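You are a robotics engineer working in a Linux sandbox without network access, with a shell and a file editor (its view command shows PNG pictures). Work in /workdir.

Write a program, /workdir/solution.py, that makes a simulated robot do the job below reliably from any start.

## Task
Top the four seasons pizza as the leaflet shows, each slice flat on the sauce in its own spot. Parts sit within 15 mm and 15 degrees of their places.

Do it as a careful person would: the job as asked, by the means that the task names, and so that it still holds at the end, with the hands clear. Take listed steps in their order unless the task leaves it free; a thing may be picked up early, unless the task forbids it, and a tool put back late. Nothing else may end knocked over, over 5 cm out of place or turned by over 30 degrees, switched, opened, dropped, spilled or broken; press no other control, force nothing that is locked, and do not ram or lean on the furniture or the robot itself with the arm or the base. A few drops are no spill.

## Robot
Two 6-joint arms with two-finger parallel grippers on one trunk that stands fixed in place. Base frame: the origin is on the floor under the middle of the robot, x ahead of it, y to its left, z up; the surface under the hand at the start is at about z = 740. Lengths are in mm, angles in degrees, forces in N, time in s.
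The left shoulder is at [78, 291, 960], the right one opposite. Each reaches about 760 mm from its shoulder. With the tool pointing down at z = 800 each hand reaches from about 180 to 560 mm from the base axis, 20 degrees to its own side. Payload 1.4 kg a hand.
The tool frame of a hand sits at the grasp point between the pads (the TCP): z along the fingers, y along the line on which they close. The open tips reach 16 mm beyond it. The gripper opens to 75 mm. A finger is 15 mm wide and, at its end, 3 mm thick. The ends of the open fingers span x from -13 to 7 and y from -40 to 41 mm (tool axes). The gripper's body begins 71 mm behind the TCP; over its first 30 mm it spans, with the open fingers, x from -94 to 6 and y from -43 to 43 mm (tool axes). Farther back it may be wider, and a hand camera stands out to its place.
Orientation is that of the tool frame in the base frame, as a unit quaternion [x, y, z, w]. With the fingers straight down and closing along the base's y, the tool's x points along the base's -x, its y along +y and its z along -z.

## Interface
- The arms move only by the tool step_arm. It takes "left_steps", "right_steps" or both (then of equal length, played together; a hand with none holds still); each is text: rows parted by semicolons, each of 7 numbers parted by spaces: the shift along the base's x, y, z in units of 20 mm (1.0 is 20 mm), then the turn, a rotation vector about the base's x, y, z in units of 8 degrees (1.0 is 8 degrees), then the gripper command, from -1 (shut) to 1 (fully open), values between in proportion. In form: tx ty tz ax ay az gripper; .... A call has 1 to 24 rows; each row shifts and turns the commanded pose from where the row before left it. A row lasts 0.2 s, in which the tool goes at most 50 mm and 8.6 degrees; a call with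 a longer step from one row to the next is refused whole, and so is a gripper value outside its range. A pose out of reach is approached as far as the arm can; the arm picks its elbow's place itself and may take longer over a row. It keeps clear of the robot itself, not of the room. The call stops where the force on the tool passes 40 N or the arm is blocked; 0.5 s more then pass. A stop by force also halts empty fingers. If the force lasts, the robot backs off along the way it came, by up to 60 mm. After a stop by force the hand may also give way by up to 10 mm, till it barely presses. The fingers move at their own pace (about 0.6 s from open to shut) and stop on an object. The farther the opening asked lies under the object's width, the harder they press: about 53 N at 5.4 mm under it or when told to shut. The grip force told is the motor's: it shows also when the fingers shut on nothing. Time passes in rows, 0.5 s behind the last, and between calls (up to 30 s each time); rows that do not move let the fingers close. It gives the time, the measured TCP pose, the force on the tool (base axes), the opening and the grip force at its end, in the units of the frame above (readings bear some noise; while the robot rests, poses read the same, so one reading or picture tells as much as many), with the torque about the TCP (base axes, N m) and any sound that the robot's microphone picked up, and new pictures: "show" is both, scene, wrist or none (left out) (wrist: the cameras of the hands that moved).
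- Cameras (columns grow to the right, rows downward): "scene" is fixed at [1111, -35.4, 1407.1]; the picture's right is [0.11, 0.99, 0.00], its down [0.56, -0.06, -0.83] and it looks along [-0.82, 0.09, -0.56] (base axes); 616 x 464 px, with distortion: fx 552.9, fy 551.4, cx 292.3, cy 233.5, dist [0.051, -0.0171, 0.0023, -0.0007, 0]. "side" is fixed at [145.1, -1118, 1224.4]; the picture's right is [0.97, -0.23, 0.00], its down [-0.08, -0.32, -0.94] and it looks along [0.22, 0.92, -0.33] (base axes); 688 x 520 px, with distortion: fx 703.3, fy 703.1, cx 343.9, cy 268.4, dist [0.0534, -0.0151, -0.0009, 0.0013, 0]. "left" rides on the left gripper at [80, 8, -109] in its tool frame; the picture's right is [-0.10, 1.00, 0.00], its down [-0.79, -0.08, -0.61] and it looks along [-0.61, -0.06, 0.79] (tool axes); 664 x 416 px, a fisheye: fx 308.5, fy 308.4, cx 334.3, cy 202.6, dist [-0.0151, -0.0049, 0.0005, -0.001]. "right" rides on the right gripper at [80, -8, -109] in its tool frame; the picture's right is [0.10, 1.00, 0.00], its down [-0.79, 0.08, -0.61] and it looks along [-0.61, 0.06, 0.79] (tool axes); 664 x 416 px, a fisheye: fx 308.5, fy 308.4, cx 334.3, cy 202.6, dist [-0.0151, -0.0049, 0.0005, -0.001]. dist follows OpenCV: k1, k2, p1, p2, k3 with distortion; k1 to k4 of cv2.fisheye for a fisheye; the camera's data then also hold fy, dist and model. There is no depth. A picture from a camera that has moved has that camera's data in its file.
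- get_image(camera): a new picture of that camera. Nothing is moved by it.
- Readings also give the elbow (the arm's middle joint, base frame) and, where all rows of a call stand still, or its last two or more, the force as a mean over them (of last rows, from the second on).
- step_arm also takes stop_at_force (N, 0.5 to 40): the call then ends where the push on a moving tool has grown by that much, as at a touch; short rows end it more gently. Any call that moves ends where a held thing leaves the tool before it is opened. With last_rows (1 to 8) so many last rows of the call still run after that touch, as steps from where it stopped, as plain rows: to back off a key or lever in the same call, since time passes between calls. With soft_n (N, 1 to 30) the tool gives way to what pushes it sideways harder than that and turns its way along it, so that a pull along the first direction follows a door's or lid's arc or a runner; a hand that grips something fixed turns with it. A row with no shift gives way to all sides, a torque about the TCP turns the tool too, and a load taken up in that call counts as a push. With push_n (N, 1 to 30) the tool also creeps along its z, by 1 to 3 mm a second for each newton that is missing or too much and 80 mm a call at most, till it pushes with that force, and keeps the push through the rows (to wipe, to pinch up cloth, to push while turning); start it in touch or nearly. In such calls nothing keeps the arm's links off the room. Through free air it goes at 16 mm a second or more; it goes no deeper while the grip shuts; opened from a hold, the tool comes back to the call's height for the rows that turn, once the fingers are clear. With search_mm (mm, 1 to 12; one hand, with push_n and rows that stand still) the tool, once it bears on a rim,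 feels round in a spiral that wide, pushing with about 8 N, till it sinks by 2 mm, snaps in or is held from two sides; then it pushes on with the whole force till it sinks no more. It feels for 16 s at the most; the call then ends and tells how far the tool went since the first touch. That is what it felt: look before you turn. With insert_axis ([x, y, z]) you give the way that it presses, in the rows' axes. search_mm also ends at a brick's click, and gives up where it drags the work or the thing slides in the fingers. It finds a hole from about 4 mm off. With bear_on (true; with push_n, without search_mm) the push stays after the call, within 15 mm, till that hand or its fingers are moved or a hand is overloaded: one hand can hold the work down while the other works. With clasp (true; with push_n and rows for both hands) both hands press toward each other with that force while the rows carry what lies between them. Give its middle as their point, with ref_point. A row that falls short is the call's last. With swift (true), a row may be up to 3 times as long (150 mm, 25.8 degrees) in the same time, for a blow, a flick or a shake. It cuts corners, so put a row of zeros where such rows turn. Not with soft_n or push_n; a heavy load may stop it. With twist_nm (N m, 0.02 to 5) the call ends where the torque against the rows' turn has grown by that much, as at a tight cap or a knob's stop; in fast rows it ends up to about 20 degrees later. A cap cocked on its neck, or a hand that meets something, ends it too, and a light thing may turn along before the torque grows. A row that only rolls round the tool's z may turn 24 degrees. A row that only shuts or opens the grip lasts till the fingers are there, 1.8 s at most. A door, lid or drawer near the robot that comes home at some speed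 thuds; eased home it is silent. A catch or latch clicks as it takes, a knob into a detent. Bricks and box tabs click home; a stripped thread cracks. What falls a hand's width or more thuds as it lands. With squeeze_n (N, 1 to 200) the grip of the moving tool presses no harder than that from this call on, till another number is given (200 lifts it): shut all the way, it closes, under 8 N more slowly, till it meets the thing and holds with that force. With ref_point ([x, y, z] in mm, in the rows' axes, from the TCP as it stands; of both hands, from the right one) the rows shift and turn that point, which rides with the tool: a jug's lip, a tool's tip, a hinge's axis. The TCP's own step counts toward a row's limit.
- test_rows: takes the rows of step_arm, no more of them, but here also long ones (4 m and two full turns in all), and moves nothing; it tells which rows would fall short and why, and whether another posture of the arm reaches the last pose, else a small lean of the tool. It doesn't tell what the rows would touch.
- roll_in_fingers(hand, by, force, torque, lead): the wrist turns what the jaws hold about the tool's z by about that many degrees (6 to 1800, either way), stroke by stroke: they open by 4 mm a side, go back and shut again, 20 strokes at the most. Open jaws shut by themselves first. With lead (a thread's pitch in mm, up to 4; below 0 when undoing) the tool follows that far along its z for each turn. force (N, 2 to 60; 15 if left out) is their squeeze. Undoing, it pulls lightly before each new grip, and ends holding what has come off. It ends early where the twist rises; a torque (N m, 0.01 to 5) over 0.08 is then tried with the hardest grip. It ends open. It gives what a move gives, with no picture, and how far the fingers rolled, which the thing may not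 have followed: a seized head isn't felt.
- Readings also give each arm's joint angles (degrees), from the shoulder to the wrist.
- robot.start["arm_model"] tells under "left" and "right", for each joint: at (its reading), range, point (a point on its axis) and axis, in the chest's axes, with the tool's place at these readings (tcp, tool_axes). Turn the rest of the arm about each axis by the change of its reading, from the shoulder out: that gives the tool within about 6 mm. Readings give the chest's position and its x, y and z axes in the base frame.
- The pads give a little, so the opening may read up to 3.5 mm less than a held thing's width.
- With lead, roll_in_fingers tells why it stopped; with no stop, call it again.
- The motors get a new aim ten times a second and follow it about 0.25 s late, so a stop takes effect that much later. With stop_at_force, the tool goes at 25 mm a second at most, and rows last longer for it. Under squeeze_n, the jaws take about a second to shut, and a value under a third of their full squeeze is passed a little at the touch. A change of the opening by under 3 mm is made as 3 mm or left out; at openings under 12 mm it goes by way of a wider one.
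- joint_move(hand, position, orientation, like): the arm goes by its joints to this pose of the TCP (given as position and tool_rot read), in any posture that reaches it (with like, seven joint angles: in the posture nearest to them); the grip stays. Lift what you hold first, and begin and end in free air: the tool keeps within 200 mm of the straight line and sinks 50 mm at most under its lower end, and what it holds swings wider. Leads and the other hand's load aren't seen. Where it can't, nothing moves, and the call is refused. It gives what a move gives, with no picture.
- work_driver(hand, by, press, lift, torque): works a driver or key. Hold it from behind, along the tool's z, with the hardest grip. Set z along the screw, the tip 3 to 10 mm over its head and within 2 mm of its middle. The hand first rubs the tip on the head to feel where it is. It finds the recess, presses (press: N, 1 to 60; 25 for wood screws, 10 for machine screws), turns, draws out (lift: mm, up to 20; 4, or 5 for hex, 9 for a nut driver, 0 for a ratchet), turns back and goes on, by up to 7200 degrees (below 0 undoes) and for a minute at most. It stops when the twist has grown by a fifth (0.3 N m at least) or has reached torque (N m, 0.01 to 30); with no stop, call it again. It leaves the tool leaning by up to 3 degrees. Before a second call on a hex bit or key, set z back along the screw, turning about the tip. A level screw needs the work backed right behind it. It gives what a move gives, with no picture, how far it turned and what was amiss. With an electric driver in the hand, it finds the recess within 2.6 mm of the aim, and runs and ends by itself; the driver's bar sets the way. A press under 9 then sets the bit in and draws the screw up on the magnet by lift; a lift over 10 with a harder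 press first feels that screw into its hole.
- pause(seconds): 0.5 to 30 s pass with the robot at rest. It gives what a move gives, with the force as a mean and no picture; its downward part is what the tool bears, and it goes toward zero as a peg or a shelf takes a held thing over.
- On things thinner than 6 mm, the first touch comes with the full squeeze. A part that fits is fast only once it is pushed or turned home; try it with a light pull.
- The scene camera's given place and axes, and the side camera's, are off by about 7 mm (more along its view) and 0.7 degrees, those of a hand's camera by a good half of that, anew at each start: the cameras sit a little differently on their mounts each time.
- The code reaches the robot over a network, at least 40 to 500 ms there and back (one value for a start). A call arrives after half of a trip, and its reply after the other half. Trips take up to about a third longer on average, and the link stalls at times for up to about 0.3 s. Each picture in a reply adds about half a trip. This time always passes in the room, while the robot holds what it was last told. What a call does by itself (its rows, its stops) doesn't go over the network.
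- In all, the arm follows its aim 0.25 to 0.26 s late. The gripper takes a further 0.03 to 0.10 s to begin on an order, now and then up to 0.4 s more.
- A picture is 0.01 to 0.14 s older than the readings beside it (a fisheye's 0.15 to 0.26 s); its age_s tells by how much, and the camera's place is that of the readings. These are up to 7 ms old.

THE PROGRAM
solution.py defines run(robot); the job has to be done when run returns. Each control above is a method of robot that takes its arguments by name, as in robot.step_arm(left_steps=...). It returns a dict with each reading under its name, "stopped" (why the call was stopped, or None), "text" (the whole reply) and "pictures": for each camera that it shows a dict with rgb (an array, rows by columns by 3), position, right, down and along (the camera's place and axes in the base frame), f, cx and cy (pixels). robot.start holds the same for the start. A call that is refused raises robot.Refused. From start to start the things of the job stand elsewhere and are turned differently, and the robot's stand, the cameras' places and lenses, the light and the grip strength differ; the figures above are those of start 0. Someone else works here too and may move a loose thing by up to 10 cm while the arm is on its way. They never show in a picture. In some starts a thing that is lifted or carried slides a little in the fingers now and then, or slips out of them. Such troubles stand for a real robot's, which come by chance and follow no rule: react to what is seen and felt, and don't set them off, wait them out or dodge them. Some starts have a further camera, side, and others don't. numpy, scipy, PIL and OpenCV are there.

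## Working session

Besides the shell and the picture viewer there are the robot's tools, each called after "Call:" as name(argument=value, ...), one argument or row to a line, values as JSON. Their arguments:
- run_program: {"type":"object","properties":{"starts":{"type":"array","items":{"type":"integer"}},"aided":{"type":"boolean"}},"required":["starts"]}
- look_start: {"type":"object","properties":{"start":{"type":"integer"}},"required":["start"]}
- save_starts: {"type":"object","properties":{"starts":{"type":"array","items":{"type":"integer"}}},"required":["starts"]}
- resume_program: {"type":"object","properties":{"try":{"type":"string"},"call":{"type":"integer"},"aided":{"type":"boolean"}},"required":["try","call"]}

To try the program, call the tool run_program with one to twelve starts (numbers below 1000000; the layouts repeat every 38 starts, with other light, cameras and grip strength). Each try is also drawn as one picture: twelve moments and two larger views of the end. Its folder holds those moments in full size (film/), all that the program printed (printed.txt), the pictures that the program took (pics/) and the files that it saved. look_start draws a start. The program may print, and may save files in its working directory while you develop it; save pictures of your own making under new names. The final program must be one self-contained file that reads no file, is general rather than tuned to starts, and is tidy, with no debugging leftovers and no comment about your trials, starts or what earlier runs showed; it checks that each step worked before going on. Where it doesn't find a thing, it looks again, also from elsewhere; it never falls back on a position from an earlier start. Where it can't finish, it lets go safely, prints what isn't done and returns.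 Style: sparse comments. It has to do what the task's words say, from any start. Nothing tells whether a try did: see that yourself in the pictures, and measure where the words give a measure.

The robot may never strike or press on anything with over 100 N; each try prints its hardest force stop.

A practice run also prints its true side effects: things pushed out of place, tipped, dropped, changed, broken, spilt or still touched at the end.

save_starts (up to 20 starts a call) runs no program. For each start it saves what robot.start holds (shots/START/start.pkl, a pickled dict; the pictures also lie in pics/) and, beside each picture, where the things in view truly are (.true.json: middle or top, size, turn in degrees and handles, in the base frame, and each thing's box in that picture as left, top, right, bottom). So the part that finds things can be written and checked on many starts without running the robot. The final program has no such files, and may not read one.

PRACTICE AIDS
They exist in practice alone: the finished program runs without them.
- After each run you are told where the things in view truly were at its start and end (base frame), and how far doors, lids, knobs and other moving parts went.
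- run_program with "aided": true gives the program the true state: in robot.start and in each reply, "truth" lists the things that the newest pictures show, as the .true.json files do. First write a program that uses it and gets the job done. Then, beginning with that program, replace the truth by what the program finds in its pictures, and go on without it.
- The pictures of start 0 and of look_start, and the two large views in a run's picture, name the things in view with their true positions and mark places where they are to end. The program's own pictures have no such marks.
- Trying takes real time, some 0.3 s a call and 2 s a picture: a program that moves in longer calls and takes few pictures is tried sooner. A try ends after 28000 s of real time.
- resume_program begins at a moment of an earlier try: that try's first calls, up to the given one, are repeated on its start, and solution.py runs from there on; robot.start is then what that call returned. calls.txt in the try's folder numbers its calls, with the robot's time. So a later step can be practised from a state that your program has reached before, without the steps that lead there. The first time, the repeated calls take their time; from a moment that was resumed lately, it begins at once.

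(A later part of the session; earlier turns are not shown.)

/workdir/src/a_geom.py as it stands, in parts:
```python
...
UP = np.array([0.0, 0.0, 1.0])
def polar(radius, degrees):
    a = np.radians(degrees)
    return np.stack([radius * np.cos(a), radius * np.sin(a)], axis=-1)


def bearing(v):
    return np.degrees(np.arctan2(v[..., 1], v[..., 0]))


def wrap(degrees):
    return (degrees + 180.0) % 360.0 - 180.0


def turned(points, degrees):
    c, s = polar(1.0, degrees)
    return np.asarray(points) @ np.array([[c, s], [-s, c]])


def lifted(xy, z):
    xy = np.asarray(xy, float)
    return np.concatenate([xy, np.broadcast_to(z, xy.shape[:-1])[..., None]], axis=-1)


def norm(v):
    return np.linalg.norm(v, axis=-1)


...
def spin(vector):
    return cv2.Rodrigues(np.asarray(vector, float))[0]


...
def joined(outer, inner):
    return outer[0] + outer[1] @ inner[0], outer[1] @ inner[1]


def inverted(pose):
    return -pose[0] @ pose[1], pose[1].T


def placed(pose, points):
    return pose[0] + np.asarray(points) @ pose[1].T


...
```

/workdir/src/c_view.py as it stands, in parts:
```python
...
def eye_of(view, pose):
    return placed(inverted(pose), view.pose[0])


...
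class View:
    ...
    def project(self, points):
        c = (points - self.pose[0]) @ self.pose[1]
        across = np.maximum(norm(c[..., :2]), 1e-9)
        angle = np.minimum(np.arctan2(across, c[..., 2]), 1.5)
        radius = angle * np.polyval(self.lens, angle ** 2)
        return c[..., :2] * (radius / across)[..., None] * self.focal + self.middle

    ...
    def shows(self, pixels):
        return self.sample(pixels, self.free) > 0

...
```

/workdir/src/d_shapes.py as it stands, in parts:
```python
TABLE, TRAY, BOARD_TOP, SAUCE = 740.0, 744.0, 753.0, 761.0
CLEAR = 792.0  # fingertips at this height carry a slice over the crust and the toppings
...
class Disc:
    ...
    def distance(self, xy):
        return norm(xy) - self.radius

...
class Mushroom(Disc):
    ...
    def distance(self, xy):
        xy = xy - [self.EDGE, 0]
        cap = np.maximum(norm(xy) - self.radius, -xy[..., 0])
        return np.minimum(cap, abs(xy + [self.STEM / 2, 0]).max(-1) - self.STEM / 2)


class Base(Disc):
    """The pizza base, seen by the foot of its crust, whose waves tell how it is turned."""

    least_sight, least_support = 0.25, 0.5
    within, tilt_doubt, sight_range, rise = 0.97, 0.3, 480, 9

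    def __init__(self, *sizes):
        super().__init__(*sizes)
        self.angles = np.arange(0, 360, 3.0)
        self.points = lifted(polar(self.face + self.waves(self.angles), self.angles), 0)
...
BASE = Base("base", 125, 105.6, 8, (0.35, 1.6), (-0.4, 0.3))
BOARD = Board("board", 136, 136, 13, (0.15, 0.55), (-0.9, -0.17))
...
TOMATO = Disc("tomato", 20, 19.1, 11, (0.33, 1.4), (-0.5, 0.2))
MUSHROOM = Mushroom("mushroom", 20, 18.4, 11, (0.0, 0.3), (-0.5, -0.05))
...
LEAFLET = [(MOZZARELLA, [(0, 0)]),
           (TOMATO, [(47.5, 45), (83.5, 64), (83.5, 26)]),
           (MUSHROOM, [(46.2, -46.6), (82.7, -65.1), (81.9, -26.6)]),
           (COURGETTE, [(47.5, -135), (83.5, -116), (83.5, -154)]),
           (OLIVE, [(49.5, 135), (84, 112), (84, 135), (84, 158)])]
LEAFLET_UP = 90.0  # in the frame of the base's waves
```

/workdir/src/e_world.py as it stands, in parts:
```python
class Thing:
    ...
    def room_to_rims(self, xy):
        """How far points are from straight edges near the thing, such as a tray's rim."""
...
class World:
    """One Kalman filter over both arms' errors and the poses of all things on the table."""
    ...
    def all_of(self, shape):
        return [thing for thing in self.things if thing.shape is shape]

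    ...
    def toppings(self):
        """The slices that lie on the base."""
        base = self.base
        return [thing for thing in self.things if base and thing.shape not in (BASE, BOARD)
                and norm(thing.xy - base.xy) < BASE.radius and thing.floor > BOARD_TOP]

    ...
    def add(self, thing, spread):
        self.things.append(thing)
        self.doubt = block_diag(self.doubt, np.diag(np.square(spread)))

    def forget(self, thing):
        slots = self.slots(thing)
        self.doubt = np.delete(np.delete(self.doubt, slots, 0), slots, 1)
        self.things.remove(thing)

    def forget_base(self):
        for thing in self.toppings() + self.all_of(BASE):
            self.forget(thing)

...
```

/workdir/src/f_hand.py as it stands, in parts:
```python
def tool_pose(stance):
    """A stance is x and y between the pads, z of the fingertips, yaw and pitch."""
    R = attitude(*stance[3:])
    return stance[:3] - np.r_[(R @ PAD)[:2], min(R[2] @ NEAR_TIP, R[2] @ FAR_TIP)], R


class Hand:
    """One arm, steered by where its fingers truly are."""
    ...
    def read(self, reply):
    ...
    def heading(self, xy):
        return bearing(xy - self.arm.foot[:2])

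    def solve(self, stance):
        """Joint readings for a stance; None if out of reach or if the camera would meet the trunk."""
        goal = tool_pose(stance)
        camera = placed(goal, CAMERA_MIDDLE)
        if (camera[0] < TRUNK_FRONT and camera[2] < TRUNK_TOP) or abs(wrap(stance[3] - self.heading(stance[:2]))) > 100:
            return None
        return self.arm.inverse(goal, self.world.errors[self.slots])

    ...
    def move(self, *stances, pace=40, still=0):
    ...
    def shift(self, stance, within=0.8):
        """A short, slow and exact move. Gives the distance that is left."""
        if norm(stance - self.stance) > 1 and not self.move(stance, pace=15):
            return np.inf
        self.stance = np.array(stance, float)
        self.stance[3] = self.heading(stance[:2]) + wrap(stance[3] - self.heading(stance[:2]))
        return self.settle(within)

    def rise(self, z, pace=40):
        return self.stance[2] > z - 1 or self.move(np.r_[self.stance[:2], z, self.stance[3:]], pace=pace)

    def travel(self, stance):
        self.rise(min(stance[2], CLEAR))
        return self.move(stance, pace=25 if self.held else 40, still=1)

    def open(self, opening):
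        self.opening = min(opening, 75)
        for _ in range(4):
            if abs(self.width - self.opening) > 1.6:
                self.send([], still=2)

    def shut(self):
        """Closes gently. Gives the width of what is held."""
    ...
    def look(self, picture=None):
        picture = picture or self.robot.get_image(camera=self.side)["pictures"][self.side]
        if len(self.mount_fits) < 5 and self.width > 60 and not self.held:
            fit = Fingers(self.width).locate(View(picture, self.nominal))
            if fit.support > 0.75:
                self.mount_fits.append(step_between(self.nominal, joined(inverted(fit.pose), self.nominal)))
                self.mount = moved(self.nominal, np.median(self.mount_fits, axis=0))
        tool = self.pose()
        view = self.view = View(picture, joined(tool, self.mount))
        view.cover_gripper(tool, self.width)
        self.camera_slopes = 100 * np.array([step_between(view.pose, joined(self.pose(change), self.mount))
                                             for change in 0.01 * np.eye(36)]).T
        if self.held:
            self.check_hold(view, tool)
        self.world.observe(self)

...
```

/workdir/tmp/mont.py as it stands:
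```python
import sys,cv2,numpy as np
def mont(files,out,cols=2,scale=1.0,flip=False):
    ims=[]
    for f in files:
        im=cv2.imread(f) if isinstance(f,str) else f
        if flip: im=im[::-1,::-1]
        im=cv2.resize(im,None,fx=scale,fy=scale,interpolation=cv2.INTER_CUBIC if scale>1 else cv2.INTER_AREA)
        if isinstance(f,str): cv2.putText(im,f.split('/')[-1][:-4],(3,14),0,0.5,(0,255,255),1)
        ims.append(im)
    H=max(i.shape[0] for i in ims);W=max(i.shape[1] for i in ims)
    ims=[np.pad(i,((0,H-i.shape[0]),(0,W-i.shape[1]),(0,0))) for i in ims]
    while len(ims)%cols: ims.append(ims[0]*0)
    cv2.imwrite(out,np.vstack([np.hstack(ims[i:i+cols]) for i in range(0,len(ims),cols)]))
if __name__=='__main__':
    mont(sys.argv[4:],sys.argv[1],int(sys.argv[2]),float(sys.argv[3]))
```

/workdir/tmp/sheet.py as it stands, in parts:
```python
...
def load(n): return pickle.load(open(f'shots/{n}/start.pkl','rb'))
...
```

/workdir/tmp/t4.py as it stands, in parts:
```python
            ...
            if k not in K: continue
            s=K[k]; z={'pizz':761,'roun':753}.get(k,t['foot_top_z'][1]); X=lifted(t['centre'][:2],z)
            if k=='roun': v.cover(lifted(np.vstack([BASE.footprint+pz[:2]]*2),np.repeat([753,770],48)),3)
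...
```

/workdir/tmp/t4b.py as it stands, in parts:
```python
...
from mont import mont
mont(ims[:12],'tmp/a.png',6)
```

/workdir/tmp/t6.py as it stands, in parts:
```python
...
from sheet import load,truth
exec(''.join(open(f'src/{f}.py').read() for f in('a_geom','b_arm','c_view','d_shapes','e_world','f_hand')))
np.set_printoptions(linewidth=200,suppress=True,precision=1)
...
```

```bash
cd /workdir; cat > src/g_job.py <<'E'


TURNS = np.arange(-180, 180, 10.0)
PITCHES = (14, 20, 26, 31, 36, 40)


def crowding(gap, wanted):
    return np.maximum(wanted - gap, 0) ** 2


class Grip:
    """A slice between the pads, with the hand turned by `turn` against it."""

    def __init__(self, shape, turn):
        outline = turned(shape.footprint, -turn)
        low, high = outline[outline[:, 1].argmin()], outline[outline[:, 1].argmax()]
        self.turn, self.middle, self.width = turn, turned((low + high) / 2, turn), high[1] - low[1]
        self.skew = abs(high[0] - low[0])

    def fingers(self, play):
        """Points of the fingertips in the slice's frame, opened by `play` a side."""
        points = [[x, side * (self.width / 2 + y)] for x in (-8, -2, 4, 10) for y in (0, play + 3) for side in (1, -1)]
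        return self.middle + turned(points, self.turn)

    def stance(self, xy, yaw, z, pitch):
        return np.r_[xy + turned(self.middle, yaw), z, yaw + self.turn, pitch]


class Spot:
    """A place of the leaflet, which goes with the base."""

    def __init__(self, world, shape, offset):
        self.world, self.shape, self.offset = world, shape, offset

    @property
    def yaw(self):
        return self.world.base.yaw + LEAFLET_UP

    @property
    def xy(self):
        return self.world.base.xy + turned(self.offset, self.yaw)

    def holds(self, thing):
        flat = abs(thing.floor - self.world.base.pose[0][2]) < 3.5 and thing.pose[1][2, 2] > np.cos(np.radians(7))
        upright = thing.shape is not MUSHROOM or abs(wrap(thing.yaw - self.yaw)) < 9
        return thing.shape is self.shape and norm(thing.xy - self.xy) < 10.5 and flat and upright

    def filled(self):
        return self.world.base is not None and any(map(self.holds, self.world.things))


class Job:
    def __init__(self, robot):
        self.world = World()
        self.hands = [Hand(robot, side, self.world) for side in ("left", "right")]
        self.spots = [Spot(self.world, shape, polar(*place)) for shape, places in LEAFLET for place in places]
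        self.busy = list(self.hands)

    def use(self, hand):
        """Parks the other hand out of the way."""
        for other in self.busy:
            if other is not hand:
                other.rise(880)
                other.travel([290, 440 * other.outward, 940, 0, 0])
        self.busy = [hand]
        return hand

    def nearest_hands(self, xy):
        return sorted(self.hands, key=lambda hand: norm(xy - hand.arm.foot[:2]) - 60 * (hand in self.busy))

    def look_from(self, hand, stance):
        if hand.solve(np.array(stance, float)) is None:
            return False
        self.use(hand).rise(CLEAR)
        hand.opening = hand.opening if hand.held else 75
        hand.travel(stance)
        hand.look()
        return True

    def search(self, hands, found):
        """Looks over the table, ever more closely, till `found` says so."""
        rounds = [[(280, 260, 870, 0), (420, 300, 860, 8), (520, 330, 850, 20)],
                  [(300, 450, 850, 0), (450, 450, 840, 14), (450, 130, 850, 14), (280, 80, 850, 0)],
                  [(x, y, 830, 14 + (x > 400) * 10) for y in (440, 300, 160, 20) for x in (310, 400, 490)]]
        for places in rounds:
            for hand in hands:
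                for x, y, z, pitch in places:
                    if found():
                        return True
                    y *= hand.outward
                    self.look_from(hand, [x, y, z, hand.heading(np.array([x, y])) / 2, pitch])
        return found()

    def look_at_base(self, hand, xy, slant=0):
        """A picture of the whole base from above."""
        yaw = hand.heading(xy) + slant
        for back, z, pitch in ((55, 865, 10), (70, 855, 14), (90, 850, 20), (110, 845, 26), (140, 845, 32)):
            if self.look_from(hand, [*xy - polar(back, yaw), z, yaw, pitch]):
                return True
        return False

    def find_base(self, near, hands):
        """Takes the base's pose afresh, from close by."""
        for slant in (0, 30, -30):
            for hand in hands:
                self.world.forget_base()
                if self.look_at_base(hand, near, slant) and self.world.base:
                    if norm(self.world.base.xy - near) < 45:
                        return True
                    near = self.world.base.xy
            if not self.world.base and self.search(hands, lambda: self.world.base):
                near = self.world.base.xy
        return self.world.base is not None

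    def seat(self):
        """Where the base is to lie: the middle of its board, as nearly as the arms' reach allows."""
        middle = (self.world.all_of(BOARD) or [self.world.base])[0].xy
        places = middle + np.mgrid[-90:91:3, -90:91:3].reshape(2, -1).T
        reach = [norm(places + spot.offset - self.hands[spot.shape not in (TOMATO, MUSHROOM)].arm.foot[:2])
                 for spot in self.spots]
        return places[(norm(places - middle) + 10 * np.maximum(np.max(reach, axis=0) - 635, 0)).argmin()]

    def plan_stroke(self, seat):
        """The best way to slide the base by its crust: a hand and its stances.

        Drawn sideways by the crust, the base turns about a point PIVOT beyond its middle.
        """
        base, pivot = self.world.base, 80
        to_turn = wrap(-LEAFLET_UP - base.yaw)
        side, turn, pull = np.mgrid[0:360:10, -50:51:2.5, -50:101:4].reshape(3, -1)

        def middle(part, i=slice(None)):
            half = side[i] + part * turn[i] / 2
            swing = 2 * pivot * np.sin(np.radians(part * turn[i] / 2))
            return base.xy + polar(part * pull[i], half) + polar(swing, half + 90)

        off = norm(middle(1) - seat)
        cost = abs(to_turn - turn) + 0.6 * off + 3 * np.maximum(off - 40, 0) + 0.05 * np.maximum(-pull, 0)
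        best = [np.flatnonzero(side == one)[np.argsort(cost[side == one])[[0, 30, 120]]] for one in np.unique(side)]
        plans = []
        for i in np.ravel(best):
            parts = np.linspace(0, 1, 4)
            path = middle(parts, i) + polar(115, side[i] + parts * turn[i])
            z = placed(base.pose, lifted(polar(105, side[i] - base.yaw), 0))[2] + 1.5
            inner = base.xy + polar(96, side[i] + np.array([-5, 0, 5]))
            if self.world.room(inner, z, base).min() < 4 or path[:, 0].max() > seat[0] + 140:
                continue
            for hand in self.hands:
                yaws = side[i] + parts * turn[i] + 90
                yaws += 180 * (abs(wrap(yaws.mean() - hand.heading(path.mean(0)))) > 90)
                plans += [(cost[i] + 0.1 * pitch + 2 * (hand not in self.busy), hand,
                           np.c_[lifted(path, z), yaws, [pitch] * 4]) for pitch in PITCHES[::2]]
        for _, hand, stances in sorted(plans, key=lambda plan: plan[0]):
            if all(hand.solve(stance) is not None for stance in stances[[0, 3, 1]]):
                return hand, stances
        return None

    def stroke(self, hand, stances):
        """Pinches the crust and slides the base. Gives where its middle should now be."""
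        base = self.world.base
        before, above = base.pose, UP[[0, 1, 2, 0, 0]] * 25
        self.use(hand).rise(CLEAR)
        hand.opening = 38
        hand.travel(stances[0] + above)
        hand.open(38)
        hand.look()
        if base not in self.world.things or norm(base.xy - before[0][:2]) > 12:
            return base.xy
        stances = stances + np.r_[base.pose[0] - before[0], 0, 0]
        end = base.xy
        hand.shift(stances[0] + above / 2, 1.5)
        if hand.shift(stances[0], 1.2) < 4 and 9 < hand.shut() < 25:
            hand.move(*stances[1:], pace=12)
            end = stances[-1, :2] + turned(base.xy - stances[0, :2], stances[-1, 3] - stances[0, 3])
        hand.open(38)
        hand.rise(CLEAR, pace=20)
        return end

    def seat_base(self):
        """Slides and turns the base till it lies on its board the way up that the leaflet shows."""
        for _ in range(14):
            base = self.world.base
            if not base:
                return False
            seat = self.seat()
            if norm(base.xy - seat) < 9 and abs(wrap(base.yaw + LEAFLET_UP)) < 4:
                return True
            plan = self.plan_stroke(seat)
            if not plan:
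                return False
            near = self.stroke(*plan)
            self.find_base(near, self.nearest_hands(near))
        return False

    def pick_costs(self, thing, grips):
        points = thing.xy + turned(np.array([grip.fingers(4) for grip in grips]), thing.yaw)
        room = self.world.room(points, thing.floor + 3, thing)
        if thing not in self.world.toppings() and thing.fit:
            room = np.minimum(room, thing.room_to_rims(points))
        return crowding(room.min(-1), 5) + [3 * crowding(-grip.skew, -4) for grip in grips]

    def place_costs(self, spot, grips, without=None):
        """For each grip: how crowded the best place round the spot is, and that place."""
        shifts = np.mgrid[-6:6.1:1.5, -6:6.1:1.5].reshape(2, -1).T
        places = spot.xy + shifts[norm(shifts) < 6.5]
        outline = places[:, None] + turned(spot.shape.footprint, spot.yaw)
        cost = 2 * crowding(self.world.room(outline, SAUCE + 3, without).min(-1), 6)
        cost += 0.25 * norm(places - spot.xy) ** 2
        for other in self.spots:
            if other is not spot and not other.filled():
                cost += 0.5 * crowding(other.shape.distance(turned(outline - other.xy, -other.yaw)).min(-1), 8)
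        fingers = turned(np.array([grip.fingers(2) for grip in grips]), spot.yaw)
        cost = cost + crowding(self.world.room(places[:, None] + fingers[:, None], SAUCE + 3, without).min(-1), 4)
        return cost.min(1), places[cost.argmin(1)]

    def reach_costs(self, hand, grips, costs, xy, yaw, z, pitch):
        stances = [grip.stance(xy, yaw, z, pitch) for grip in grips]
        return costs + [np.inf if cost > 900 or hand.solve(stance) is None
                        else (wrap(stance[3] - hand.heading(xy)) / 40) ** 2 for stance, cost in zip(stances, costs)]

    def plan_transfer(self, thing, spot, hands, pitches=PITCHES):
        """The hand, pitch and grips that best take a slice to a spot."""
        grips = [Grip(thing.shape, turn) for turn in TURNS]
        picking, placing = self.pick_costs(thing, grips), self.place_costs(spot, grips, thing)[0]
        picking = picking + [40 * (abs(wrap(2 * (grip.turn + thing.yaw - yaw))) < 50) for grip in grips for yaw in [thing.failed_yaw]] if thing.failures else picking
        twist = abs(wrap(TURNS[:, None] - TURNS)) * (thing.shape is MUSHROOM)
        best = (np.inf, None)
        for hand in hands:
            for pitch in pitches:
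                if 0.4 * pitch + picking.min() + placing.min() > best[0] - 2:
                    break
                cost = (self.reach_costs(hand, grips, picking, thing.xy, thing.yaw, thing.floor + 3, pitch)[:, None]
                        + self.reach_costs(hand, grips, placing, spot.xy, spot.yaw, SAUCE + 3, pitch)
                        + 0.4 * pitch + np.where(twist > 0, 300 + 5 * twist, 0))
                i, j = np.unravel_index(cost.argmin(), cost.shape)
                if cost[i, j] < best[0]:
                    best = cost[i, j], (hand, pitch, grips[i], grips[j])
        return best[1]

    def pick(self, thing, spot):
        """Takes up a slice. Gives the hand and the grip to set it down with, or None."""
        hands, plan = self.nearest_hands(thing.xy), None
        for _ in range(4):
            last, plan = plan, self.plan_transfer(thing, spot, hands)
            if not plan:
                thing.failures += 1
                return None
            hand, pitch, grip, _ = plan
            if last and last[0] is hand and last[1] == pitch and last[2].turn == grip.turn:
                break
            hands = [hand]
            self.use(hand).rise(CLEAR)
            hand.opening = grip.width + 10
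            hand.travel(grip.stance(thing.xy, thing.yaw, max(thing.floor + 35, CLEAR - 10), pitch))
            hand.look()
            if thing not in self.world.things or not self.world.base:
                return None
        hand.open(grip.width + 9)
        hand.shift(grip.stance(thing.xy, thing.yaw, thing.pose[0][2] + 3, pitch))
        hand.look()
        if thing not in self.world.things or thing.view is not hand.view:
            thing.failures, thing.failed_yaw = thing.failures + 1, hand.stance[3]
            return None
        hand.shift(grip.stance(thing.xy, thing.yaw, thing.pose[0][2] + 3, pitch))
        if hand.shift(grip.stance(thing.xy, thing.yaw, thing.floor + 2.5, pitch)) < 3 and abs(hand.shut() - grip.width) < 5:
            t, R = joined(inverted(hand.pose()), thing.pose)
            t[1] = turned(-grip.middle, -grip.turn)[1]
            hand.held, hand.hold = thing, (t, R)
            self.world.forget(thing)
            if hand.rise(CLEAR, pace=15) and abs(hand.width - grip.width) < 6:
                return hand, plan[3]
            hand.held = None
        thing.failures, thing.failed_yaw = thing.failures + 1, hand.stance[3]
        hand.open(grip.width + 9)
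        hand.rise(CLEAR, pace=20)
        hand.look()
        return None

    def landing(self, hand, xy, yaw, pitch):
        """The stance that stands the held slice on the sauce at xy."""
        base, shape = self.world.base, hand.held.shape
        stance = np.r_[0, 0, 0, yaw, pitch]
        pose = joined(tool_pose(stance), hand.hold)
        lowest = placed(pose, lifted(shape.footprint, -shape.height))[:, 2].min()
        sauce = placed(base.pose, lifted(turned(xy - base.xy, -base.yaw), 0))[2]
        return stance + np.r_[xy - pose[0][:2], sauce + max(0.3 - lowest, 1), 0, 0]

    def place(self, hand, grip, spot):
        """Carries the held slice to its spot and lets it go there."""
        thing, pitch, width = hand.held, hand.stance[4], hand.width
        in_hand = wrap(hand.stance[3] - bearing(joined(tool_pose(hand.stance), hand.hold)[1][:, 0]))

        def goal():
            yaw = spot.yaw + grip.turn
            if thing.shape is MUSHROOM:
                turn = wrap(hand.stance[3] - bearing(joined(tool_pose(hand.stance), hand.hold)[1][:, 0]))
                yaw += wrap(turn - in_hand)
            return self.landing(hand, self.place_costs(spot, [grip])[1][0], yaw, pitch)

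        def holding():
            return abs(hand.width - width) < 5

        above = UP[[0, 1, 2, 0, 0]] * 16
        hand.travel(np.r_[goal()[:2], CLEAR, goal()[3:]])
        for _ in range(3):
            if not holding() or not self.world.base:
                break
            aim = goal()
            hand.shift(aim + above)
            hand.look()
            if holding() and self.world.base and norm(goal() - aim) < 6:
                hand.shift(goal() + above)
                hand.shift(goal(), 1.2)
                if holding():
                    thing.pose = joined(hand.pose(), hand.hold)
                    hand.open(width + 5)
                    hand.rise(CLEAR, pace=12)
                    hand.held = None
                    yaw = thing.yaw if thing.shape is MUSHROOM else 0
                    thing.pose = lifted(thing.xy, self.world.base.pose[0][2] + thing.shape.height), spin(UP * np.radians(yaw))
                    self.world.add(thing, [2.5, 2.5, 0.5, 0.7, 0.7, 4])
                    hand.opening = 75
                    hand.open(75)
                    hand.look()
                    return True
        hand.held = None
        return False

    def work(self):
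        world = self.world
        for hand in self.hands:
            for x, y, z, pitch in ((280, 260, 870, 0), (420, 300, 860, 8)):
                self.look_from(hand, [x, y * hand.outward, z, 0, pitch])
        if not self.search(self.hands, lambda: world.base):
            return
        self.find_base(world.base.xy, self.nearest_hands(world.base.xy))
        self.seat_base()
        for _ in range(24):
            if not world.base:
                return
            spot = next((spot for spot in self.spots if not spot.filled()), None)
            if not spot:
                break

            def spare():
                return [thing for thing in world.all_of(spot.shape) if not any(one.holds(thing) for one in self.spots)]

            if not self.search(self.hands[::1 if spot.shape in (TOMATO, MUSHROOM) else -1], spare):
                return
            thing = min(spare(), key=lambda thing: norm(thing.xy - spot.xy) + 300 * thing.failures)
            taken = self.pick(thing, spot)
            if taken:
                self.place(*taken, spot)


def run(robot):
    job = Job(robot)
    job.work()
    job.use(None)
    missing = [spot.shape.name for spot in job.spots if not spot.filled()]
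    print("Not done: " + ", ".join(missing) if missing else "The pizza is topped.")
E
cat > src/z_dev.py <<'E'


# ---- development harness (not in the final program)
import pickle, traceback, functools, time as _time
_run = run
_log, _calls, _truth, _lines = [], [], {}, []
def _say(*a):
    _lines.append(' '.join(str(x) for x in a))
class _Proxy:
    def __init__(s, r):
        s._r, s.Refused = r, r.Refused
        s.start = s._note('start', {}, r.start)
    def _note(s, name, kw, reply):
        _log.append((name, kw, reply))
        if reply.get('stopped'): _say('   STOP', len(_log) - 1, reply['stopped'][:90])
        return {k: v for k, v in reply.items() if k != 'truth'}
    def __getattr__(s, name):
        return lambda **kw: s._note(name, kw, getattr(s._r, name)(**kw))
def _fmt(x):
    if isinstance(x, Hand): return x.side[0].upper()
    if isinstance(x, Thing): return x.shape.name[:4] + str(np.round(x.pose[0]).astype(int).tolist())
    if isinstance(x, Spot): return 'spot' + str(np.round(x.offset).astype(int).tolist())
    if isinstance(x, Grip): return 'g%d' % x.turn
    if isinstance(x, (np.ndarray, float)): return str(np.round(x, 1).tolist()).replace(' ', '')
    if isinstance(x, (list, tuple)): return '(' + ' '.join(map(_fmt, x)) + ')'
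    return getattr(x, 'name', None) or ('f' if callable(x) else str(x))
def _trace(cls, name, extra=None):
    f = getattr(cls, name)
    def g(s, *a, **k):
        n, args = len(_log), _fmt(a); out = f(s, *a, **k)
        _say(n, name, args, '->', _fmt(out), extra(s, *a) if extra else '', '+%d' % (len(_log) - n))
        return out
    setattr(cls, name, g)
def _errs(hand, *a):
    T = _log[-1][2].get('truth') or []; out = []; w = hand.world
    for t in w.things + ([hand.held] if hand.held else []):
        if t.view is not hand.view:
            if t.misses or t is hand.held: out.append(t.shape.name[:3] + '-miss')
            continue
        c = [x for x in T if t.shape.name in x['name']]
        if not c: out.append(t.shape.name[:3]); continue
        x = min(c, key=lambda x: norm(t.xy - x['centre'][:2])); d = t.xy - x['centre'][:2]
        z = t.pose[0][2] - (x['foot_top_z'][1] - 9 * (t.shape is BASE))
        out.append('%s%s(%.0f,%.0f,%.0f%s)' % ('H' * (t is hand.held), t.shape.name[:3], *d, z, ',%.0f' % wrap(t.yaw - x['yaw'] - 90 * (t.shape is MUSHROOM)) if t.shape in (BASE, MUSHROOM) else ''))
    return hand.side[0].upper() + ' ' + ' '.join(out)
for _n in ('stroke', 'seat_base', 'plan_transfer', 'pick', 'place', 'find_base', 'seat'): _trace(Job, _n)
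_trace(Hand, 'look', _errs); _trace(Hand, 'shut'); _trace(Hand, 'shift'); _trace(World, 'forget_base')
def _verdict():
    T = next((r['truth'] for _, _, r in _log[::-1] if r.get('truth')), None)
    if not T: return 'no truth'
    b = [t for t in T if t['name'] == 'pizza base']
    if not b: return 'no base'
    b = b[0]; out = []; worst = 0
    for shape, places in LEAFLET:
        c = [t for t in T if shape.name in t['name']]
        for p in places:
            xy = b['centre'][:2] + turned(polar(*p), b['yaw'] + 90)
            t = min(c, key=lambda t: norm(xy - t['centre'][:2]), default=None)
            if t is None: out.append('none'); worst = 99; continue
            d = norm(xy - t['centre'][:2]); dz = t['foot_top_z'][0] - 761; a = wrap(t['yaw'] - b['yaw']) * (shape is MUSHROOM)
            out.append('%.0f' % d + ('z%d' % dz if abs(dz) > 1 else '') + ('t%d' % t['tilt'] if t['tilt'] > 2 else '') + ('/%d' % a if shape is MUSHROOM else ''))
            worst = max(worst, d, abs(a), t['tilt'], 5 * abs(dz))
    return ('OK ' if worst < 15 else 'FAIL ') + ' '.join(out) + ' yaw %d' % b['yaw']
def run(robot):
    t0 = _time.time(); p = _Proxy(robot)
    try: _run(p)
    except Exception: _say(traceback.format_exc()); print(traceback.format_exc()[-600:])
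    finally:
        if 'truth' in robot.start: p.get_image(camera='scene')
        print(_verdict(), 'calls', len(_log), 'pics', sum(n == 'get_image' for n, _, _ in _log), 'real %.0f' % (_time.time() - t0))
        open('trace.txt', 'w').write('\n'.join(_lines) + '\n' + _verdict() + '\n')
        pickle.dump(_log, open('log.pkl', 'wb'))
E
cat > build.sh <<'E'
#!/bin/sh
# ./build.sh [dev]
cd /workdir; cat src/a_geom.py src/b_arm.py src/c_view.py src/d_shapes.py src/e_world.py src/f_hand.py src/g_job.py > solution.py
[ -n "$1" ] && cat src/z_dev.py >> solution.py
[ -n "$2" ] && cat "$2" >> solution.py
python3 -m py_compile solution.py && wc -l solution.py
E
chmod +x build.sh; cat > tmp/survey_only.py <<'E'
def _survey(robot):
    job = Job(robot)
    for hand in job.hands:
        for x, y, z, pitch in ((280, 260, 870, 0), (420, 300, 860, 8), (520, 330, 850, 20)):
            job.look_from(hand, [x, y * hand.outward, z, 0, pitch])
    if job.world.base: job.find_base(job.world.base.xy, job.nearest_hands(job.world.base.xy))
_run = _survey
E
./build.sh dev tmp/survey_only.py
```

```text
1360 solution.py
```

Call:
run_program(
  starts=[0],
  aided=true,
)

```text
start 0: the program ran to its end; ended at 29 s after 16 calls; force stops 0; side effects: none; picture: runs/010_start0/film.png
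truly, at the start (base frame, mm): pizza base middle [367.0, 39.0, 761.0], turned -46.0 degrees; mozzarella slice middle [512.0, -208.0, 750.0], turned -84.0 degrees; tomato slice middle [356.0, 400.0, 749.0], turned 167.0 degrees; tomato slice middle [471.0, 380.0, 749.0], turned 60.0 degrees; tomato slice middle [225.0, 417.0, 745.0], turned -84.0 degrees; mushroom slice middle [308.0, 306.0, 749.0], turned -96.0 degrees; mushroom slice middle [387.0, 297.0, 749.0], turned -96.0 degrees; mushroom slice middle [467.0, 288.0, 749.0], turned -96.0 degrees; courgette slice middle [342.0, -307.0, 749.0], turned -84.0 degrees; courgette slice middle [422.0, -298.0, 749.0], turned -84.0 degrees; courgette slice middle [501.0, -289.0, 749.0], turned -84.0 degrees; olive ring middle [294.0, -231.0, 749.0], turned -84.0 degrees; olive ring middle [343.0, -226.0, 749.0], turned -84.0 degrees; olive ring middle [393.0, -220.0, 749.0], turned -84.0 degrees; olive ring middle [443.0, -215.0, 749.0], turned -84.0 degrees; round pizza board middle [433.0, 51.0, 746.0], turned -102.0 degrees
truly, at the end (base frame, mm): pizza base middle [367.0, 39.0, 761.0], turned -46.0 degrees; mozzarella slice middle [512.0, -208.0, 750.0], turned -84.0 degrees; tomato slice middle [356.0, 400.0, 749.0], turned 167.0 degrees; tomato slice middle [471.0, 380.0, 749.0], turned 60.0 degrees; tomato slice middle [225.0, 417.0, 745.0], turned -84.0 degrees; mushroom slice middle [308.0, 306.0, 749.0], turned -96.0 degrees; mushroom slice middle [387.0, 297.0, 749.0], turned -96.0 degrees; mushroom slice middle [467.0, 288.0, 749.0], turned -96.0 degrees; courgette slice middle [342.0, -307.0, 749.0], turned -84.0 degrees; courgette slice middle [422.0, -298.0, 749.0], turned -84.0 degrees; courgette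 slice middle [501.0, -289.0, 749.0], turned -84.0 degrees; olive ring middle [294.0, -231.0, 749.0], turned -84.0 degrees; olive ring middle [343.0, -226.0, 749.0], turned -84.0 degrees; olive ring middle [393.0, -220.0, 749.0], turned -84.0 degrees; olive ring middle [443.0, -215.0, 749.0], turned -84.0 degrees; blue topping tray middle [417.0, -258.0, 745.0], turned -84.0 degrees
FAIL 286z-17 311z-17 282z-17 273z-17 257z-17/-50 280z-17/-50 226z-17/-50 295z-17 259z-17 268z-17 267z-17 304z-17 272z-17 239z-17 yaw -46 calls 17 pics 7 real 78
```

```bash
cd /workdir; wc -l src/*; cat runs/010_start0/trace.txt; cat runs/010_start0/calls.txt | head -20; ls -la runs/010_start0; df -h . | tail -1
```

```text
   72 src/a_geom.py
   67 src/b_arm.py
  158 src/c_view.py
  242 src/d_shapes.py
  217 src/e_world.py
  164 src/f_hand.py
  361 src/g_job.py
   72 src/z_dev.py
 1353 total
3 look () -> None L bas(-1,-4,0,-2) tom(14,-2,-1) tom(13,1,2) mus(9,-8,-0,-3) +1
5 look () -> None L bas(7,-3,0,-1) tom(9,-3,-0) mus(9,-4,-0,-1) tom(10,-3,-2) mus(9,-4,0,-1) boa +1
7 look () -> None L mus(8,-4,-0,-1) tom(9,-3,-1) boa +1
12 forget_base () -> None  +0
11 look () -> None R bas(25,-12,0,62) cou(-1,-8,0) cou(-2,-15,-0) cou(-1,-21,-0) oli(5,-17,0) oli(5,-5,0) oli(6,-9,0) oli(5,-13,-0) +1
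14 forget_base () -> None  +0
13 look () -> None R cou(4,-10,-0) cou(4,-12,0) oli(5,-11,0) oli(6,-9,-0) oli(5,-10,0) +1
15 look () -> None R cou(5,-12,-0) moz(6,-11,0) +1
FAIL 286z-17 311z-17 282z-17 273z-17 257z-17/-50 280z-17/-50 226z-17/-50 295z-17 259z-17 268z-17 267z-17 304z-17 272z-17 239z-17 yaw -46
1 3.0 s step_arm
2 5.2 s step_arm
3 5.3 s get_image
4 9.4 s step_arm
5 9.5 s get_image
6 13.2 s step_arm
7 13.4 s get_image
8 16.1 s step_arm
9 18.8 s step_arm
10 21.1 s step_arm
11 21.2 s get_image
12 25.0 s step_arm
13 25.1 s get_image
14 27.9 s step_arm
15 28.1 s get_image
16 29.1 s get_image
total 10512
drwxr-xr-x  4 agent agent    4096 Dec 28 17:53 .
drwxr-xr-x 12 agent agent    4096 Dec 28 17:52 ..
-rw-r--r--  1 agent agent     297 Jan  1  1970 calls.txt
drwxr-xr-x  2 agent agent    4096 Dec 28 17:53 film
-rw-r--r--  1 agent agent 1178066 Jan  1  1970 film.png
-rw-r--r--  1 agent agent 9486856 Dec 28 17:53 log.pkl
drwxr-xr-x  2 agent agent    4096 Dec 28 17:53 pics
-rw-r--r--  1 agent agent     161 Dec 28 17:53 printed.txt
-rw-r--r--  1 agent agent   63433 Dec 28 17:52 solution.py
-rw-r--r--  1 agent agent     710 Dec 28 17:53 trace.txt
/dev/vda        252G  1.9G   80G   3% /
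```

```bash
cd /workdir; cat > tmp/rp.py <<'E'
"""perception replay: rp.py RUN [indices to draw...]"""
import sys,pickle,time; sys.path.insert(0,'tmp')
from mont import mont
exec(''.join(open(f'src/{f}.py').read() for f in('a_geom','b_arm','c_view','d_shapes','e_world','f_hand','g_job','z_dev')))
np.set_printoptions(linewidth=200,suppress=True,precision=2)
def draw(hand,tag,k=1):
    v=hand.view; im=cv2.resize(np.clip(v.rgb[...,::-1]*(.75+.45*v.free[...,None]),0,255).astype('u1'),None,fx=k,fy=k,interpolation=cv2.INTER_CUBIC)
    for t in hand.world.things+([hand.held] if hand.held else []):
        for p in v.project(placed(t.pose,t.shape.outline(eye_of(v,t.pose))[0]))[::1+(k<2)]: cv2.circle(im,tuple(int(x) for x in ((p+.5)*k)),0 if k<2 else 1,(0,255,0) if t.view is v else (255,0,255))
    cv2.putText(im,str(tag),(3,14),0,.5,(0,255,255),1); return im
def replay(run,show=(),each=None):
    L=pickle.load(open(f'runs/{run}/log.pkl','rb')); _log.clear(); _lines.clear()
    class Rb: start=L[0][2]
    job=Job(Rb); H={h.side:h for h in job.hands}; ims=[]; _log.append(L[0])
    for i,(name,kw,r) in list(enumerate(L))[1:]:
        _log.append((name,kw,r))
        if name=='step_arm': H['left' if 'left_steps' in kw else 'right'].read(r)
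        elif kw.get('camera') in H:
            h=H[kw['camera']]; h.look(r['pictures'][h.side])
            if i in show: ims.append(draw(h,i))
            if each: each(i,h,r)
    return job,ims
if __name__=='__main__':
    t0=time.time(); job,ims=replay(sys.argv[1],list(map(int,sys.argv[2:]))); print('\n'.join(_lines),time.time()-t0)
    if ims: mont(ims,'tmp/a.png',2)
E
rm -f tmp/a.png; python3 tmp/rp.py 010_start0 3 5 11 13 | tail -1
```

```text
        [0, 0, 0]]], shape=(416, 664, 3), dtype=uint8)}) -> None R cou(5,-12,-0) moz(6,-11,0) +0 9.126261234283447
```

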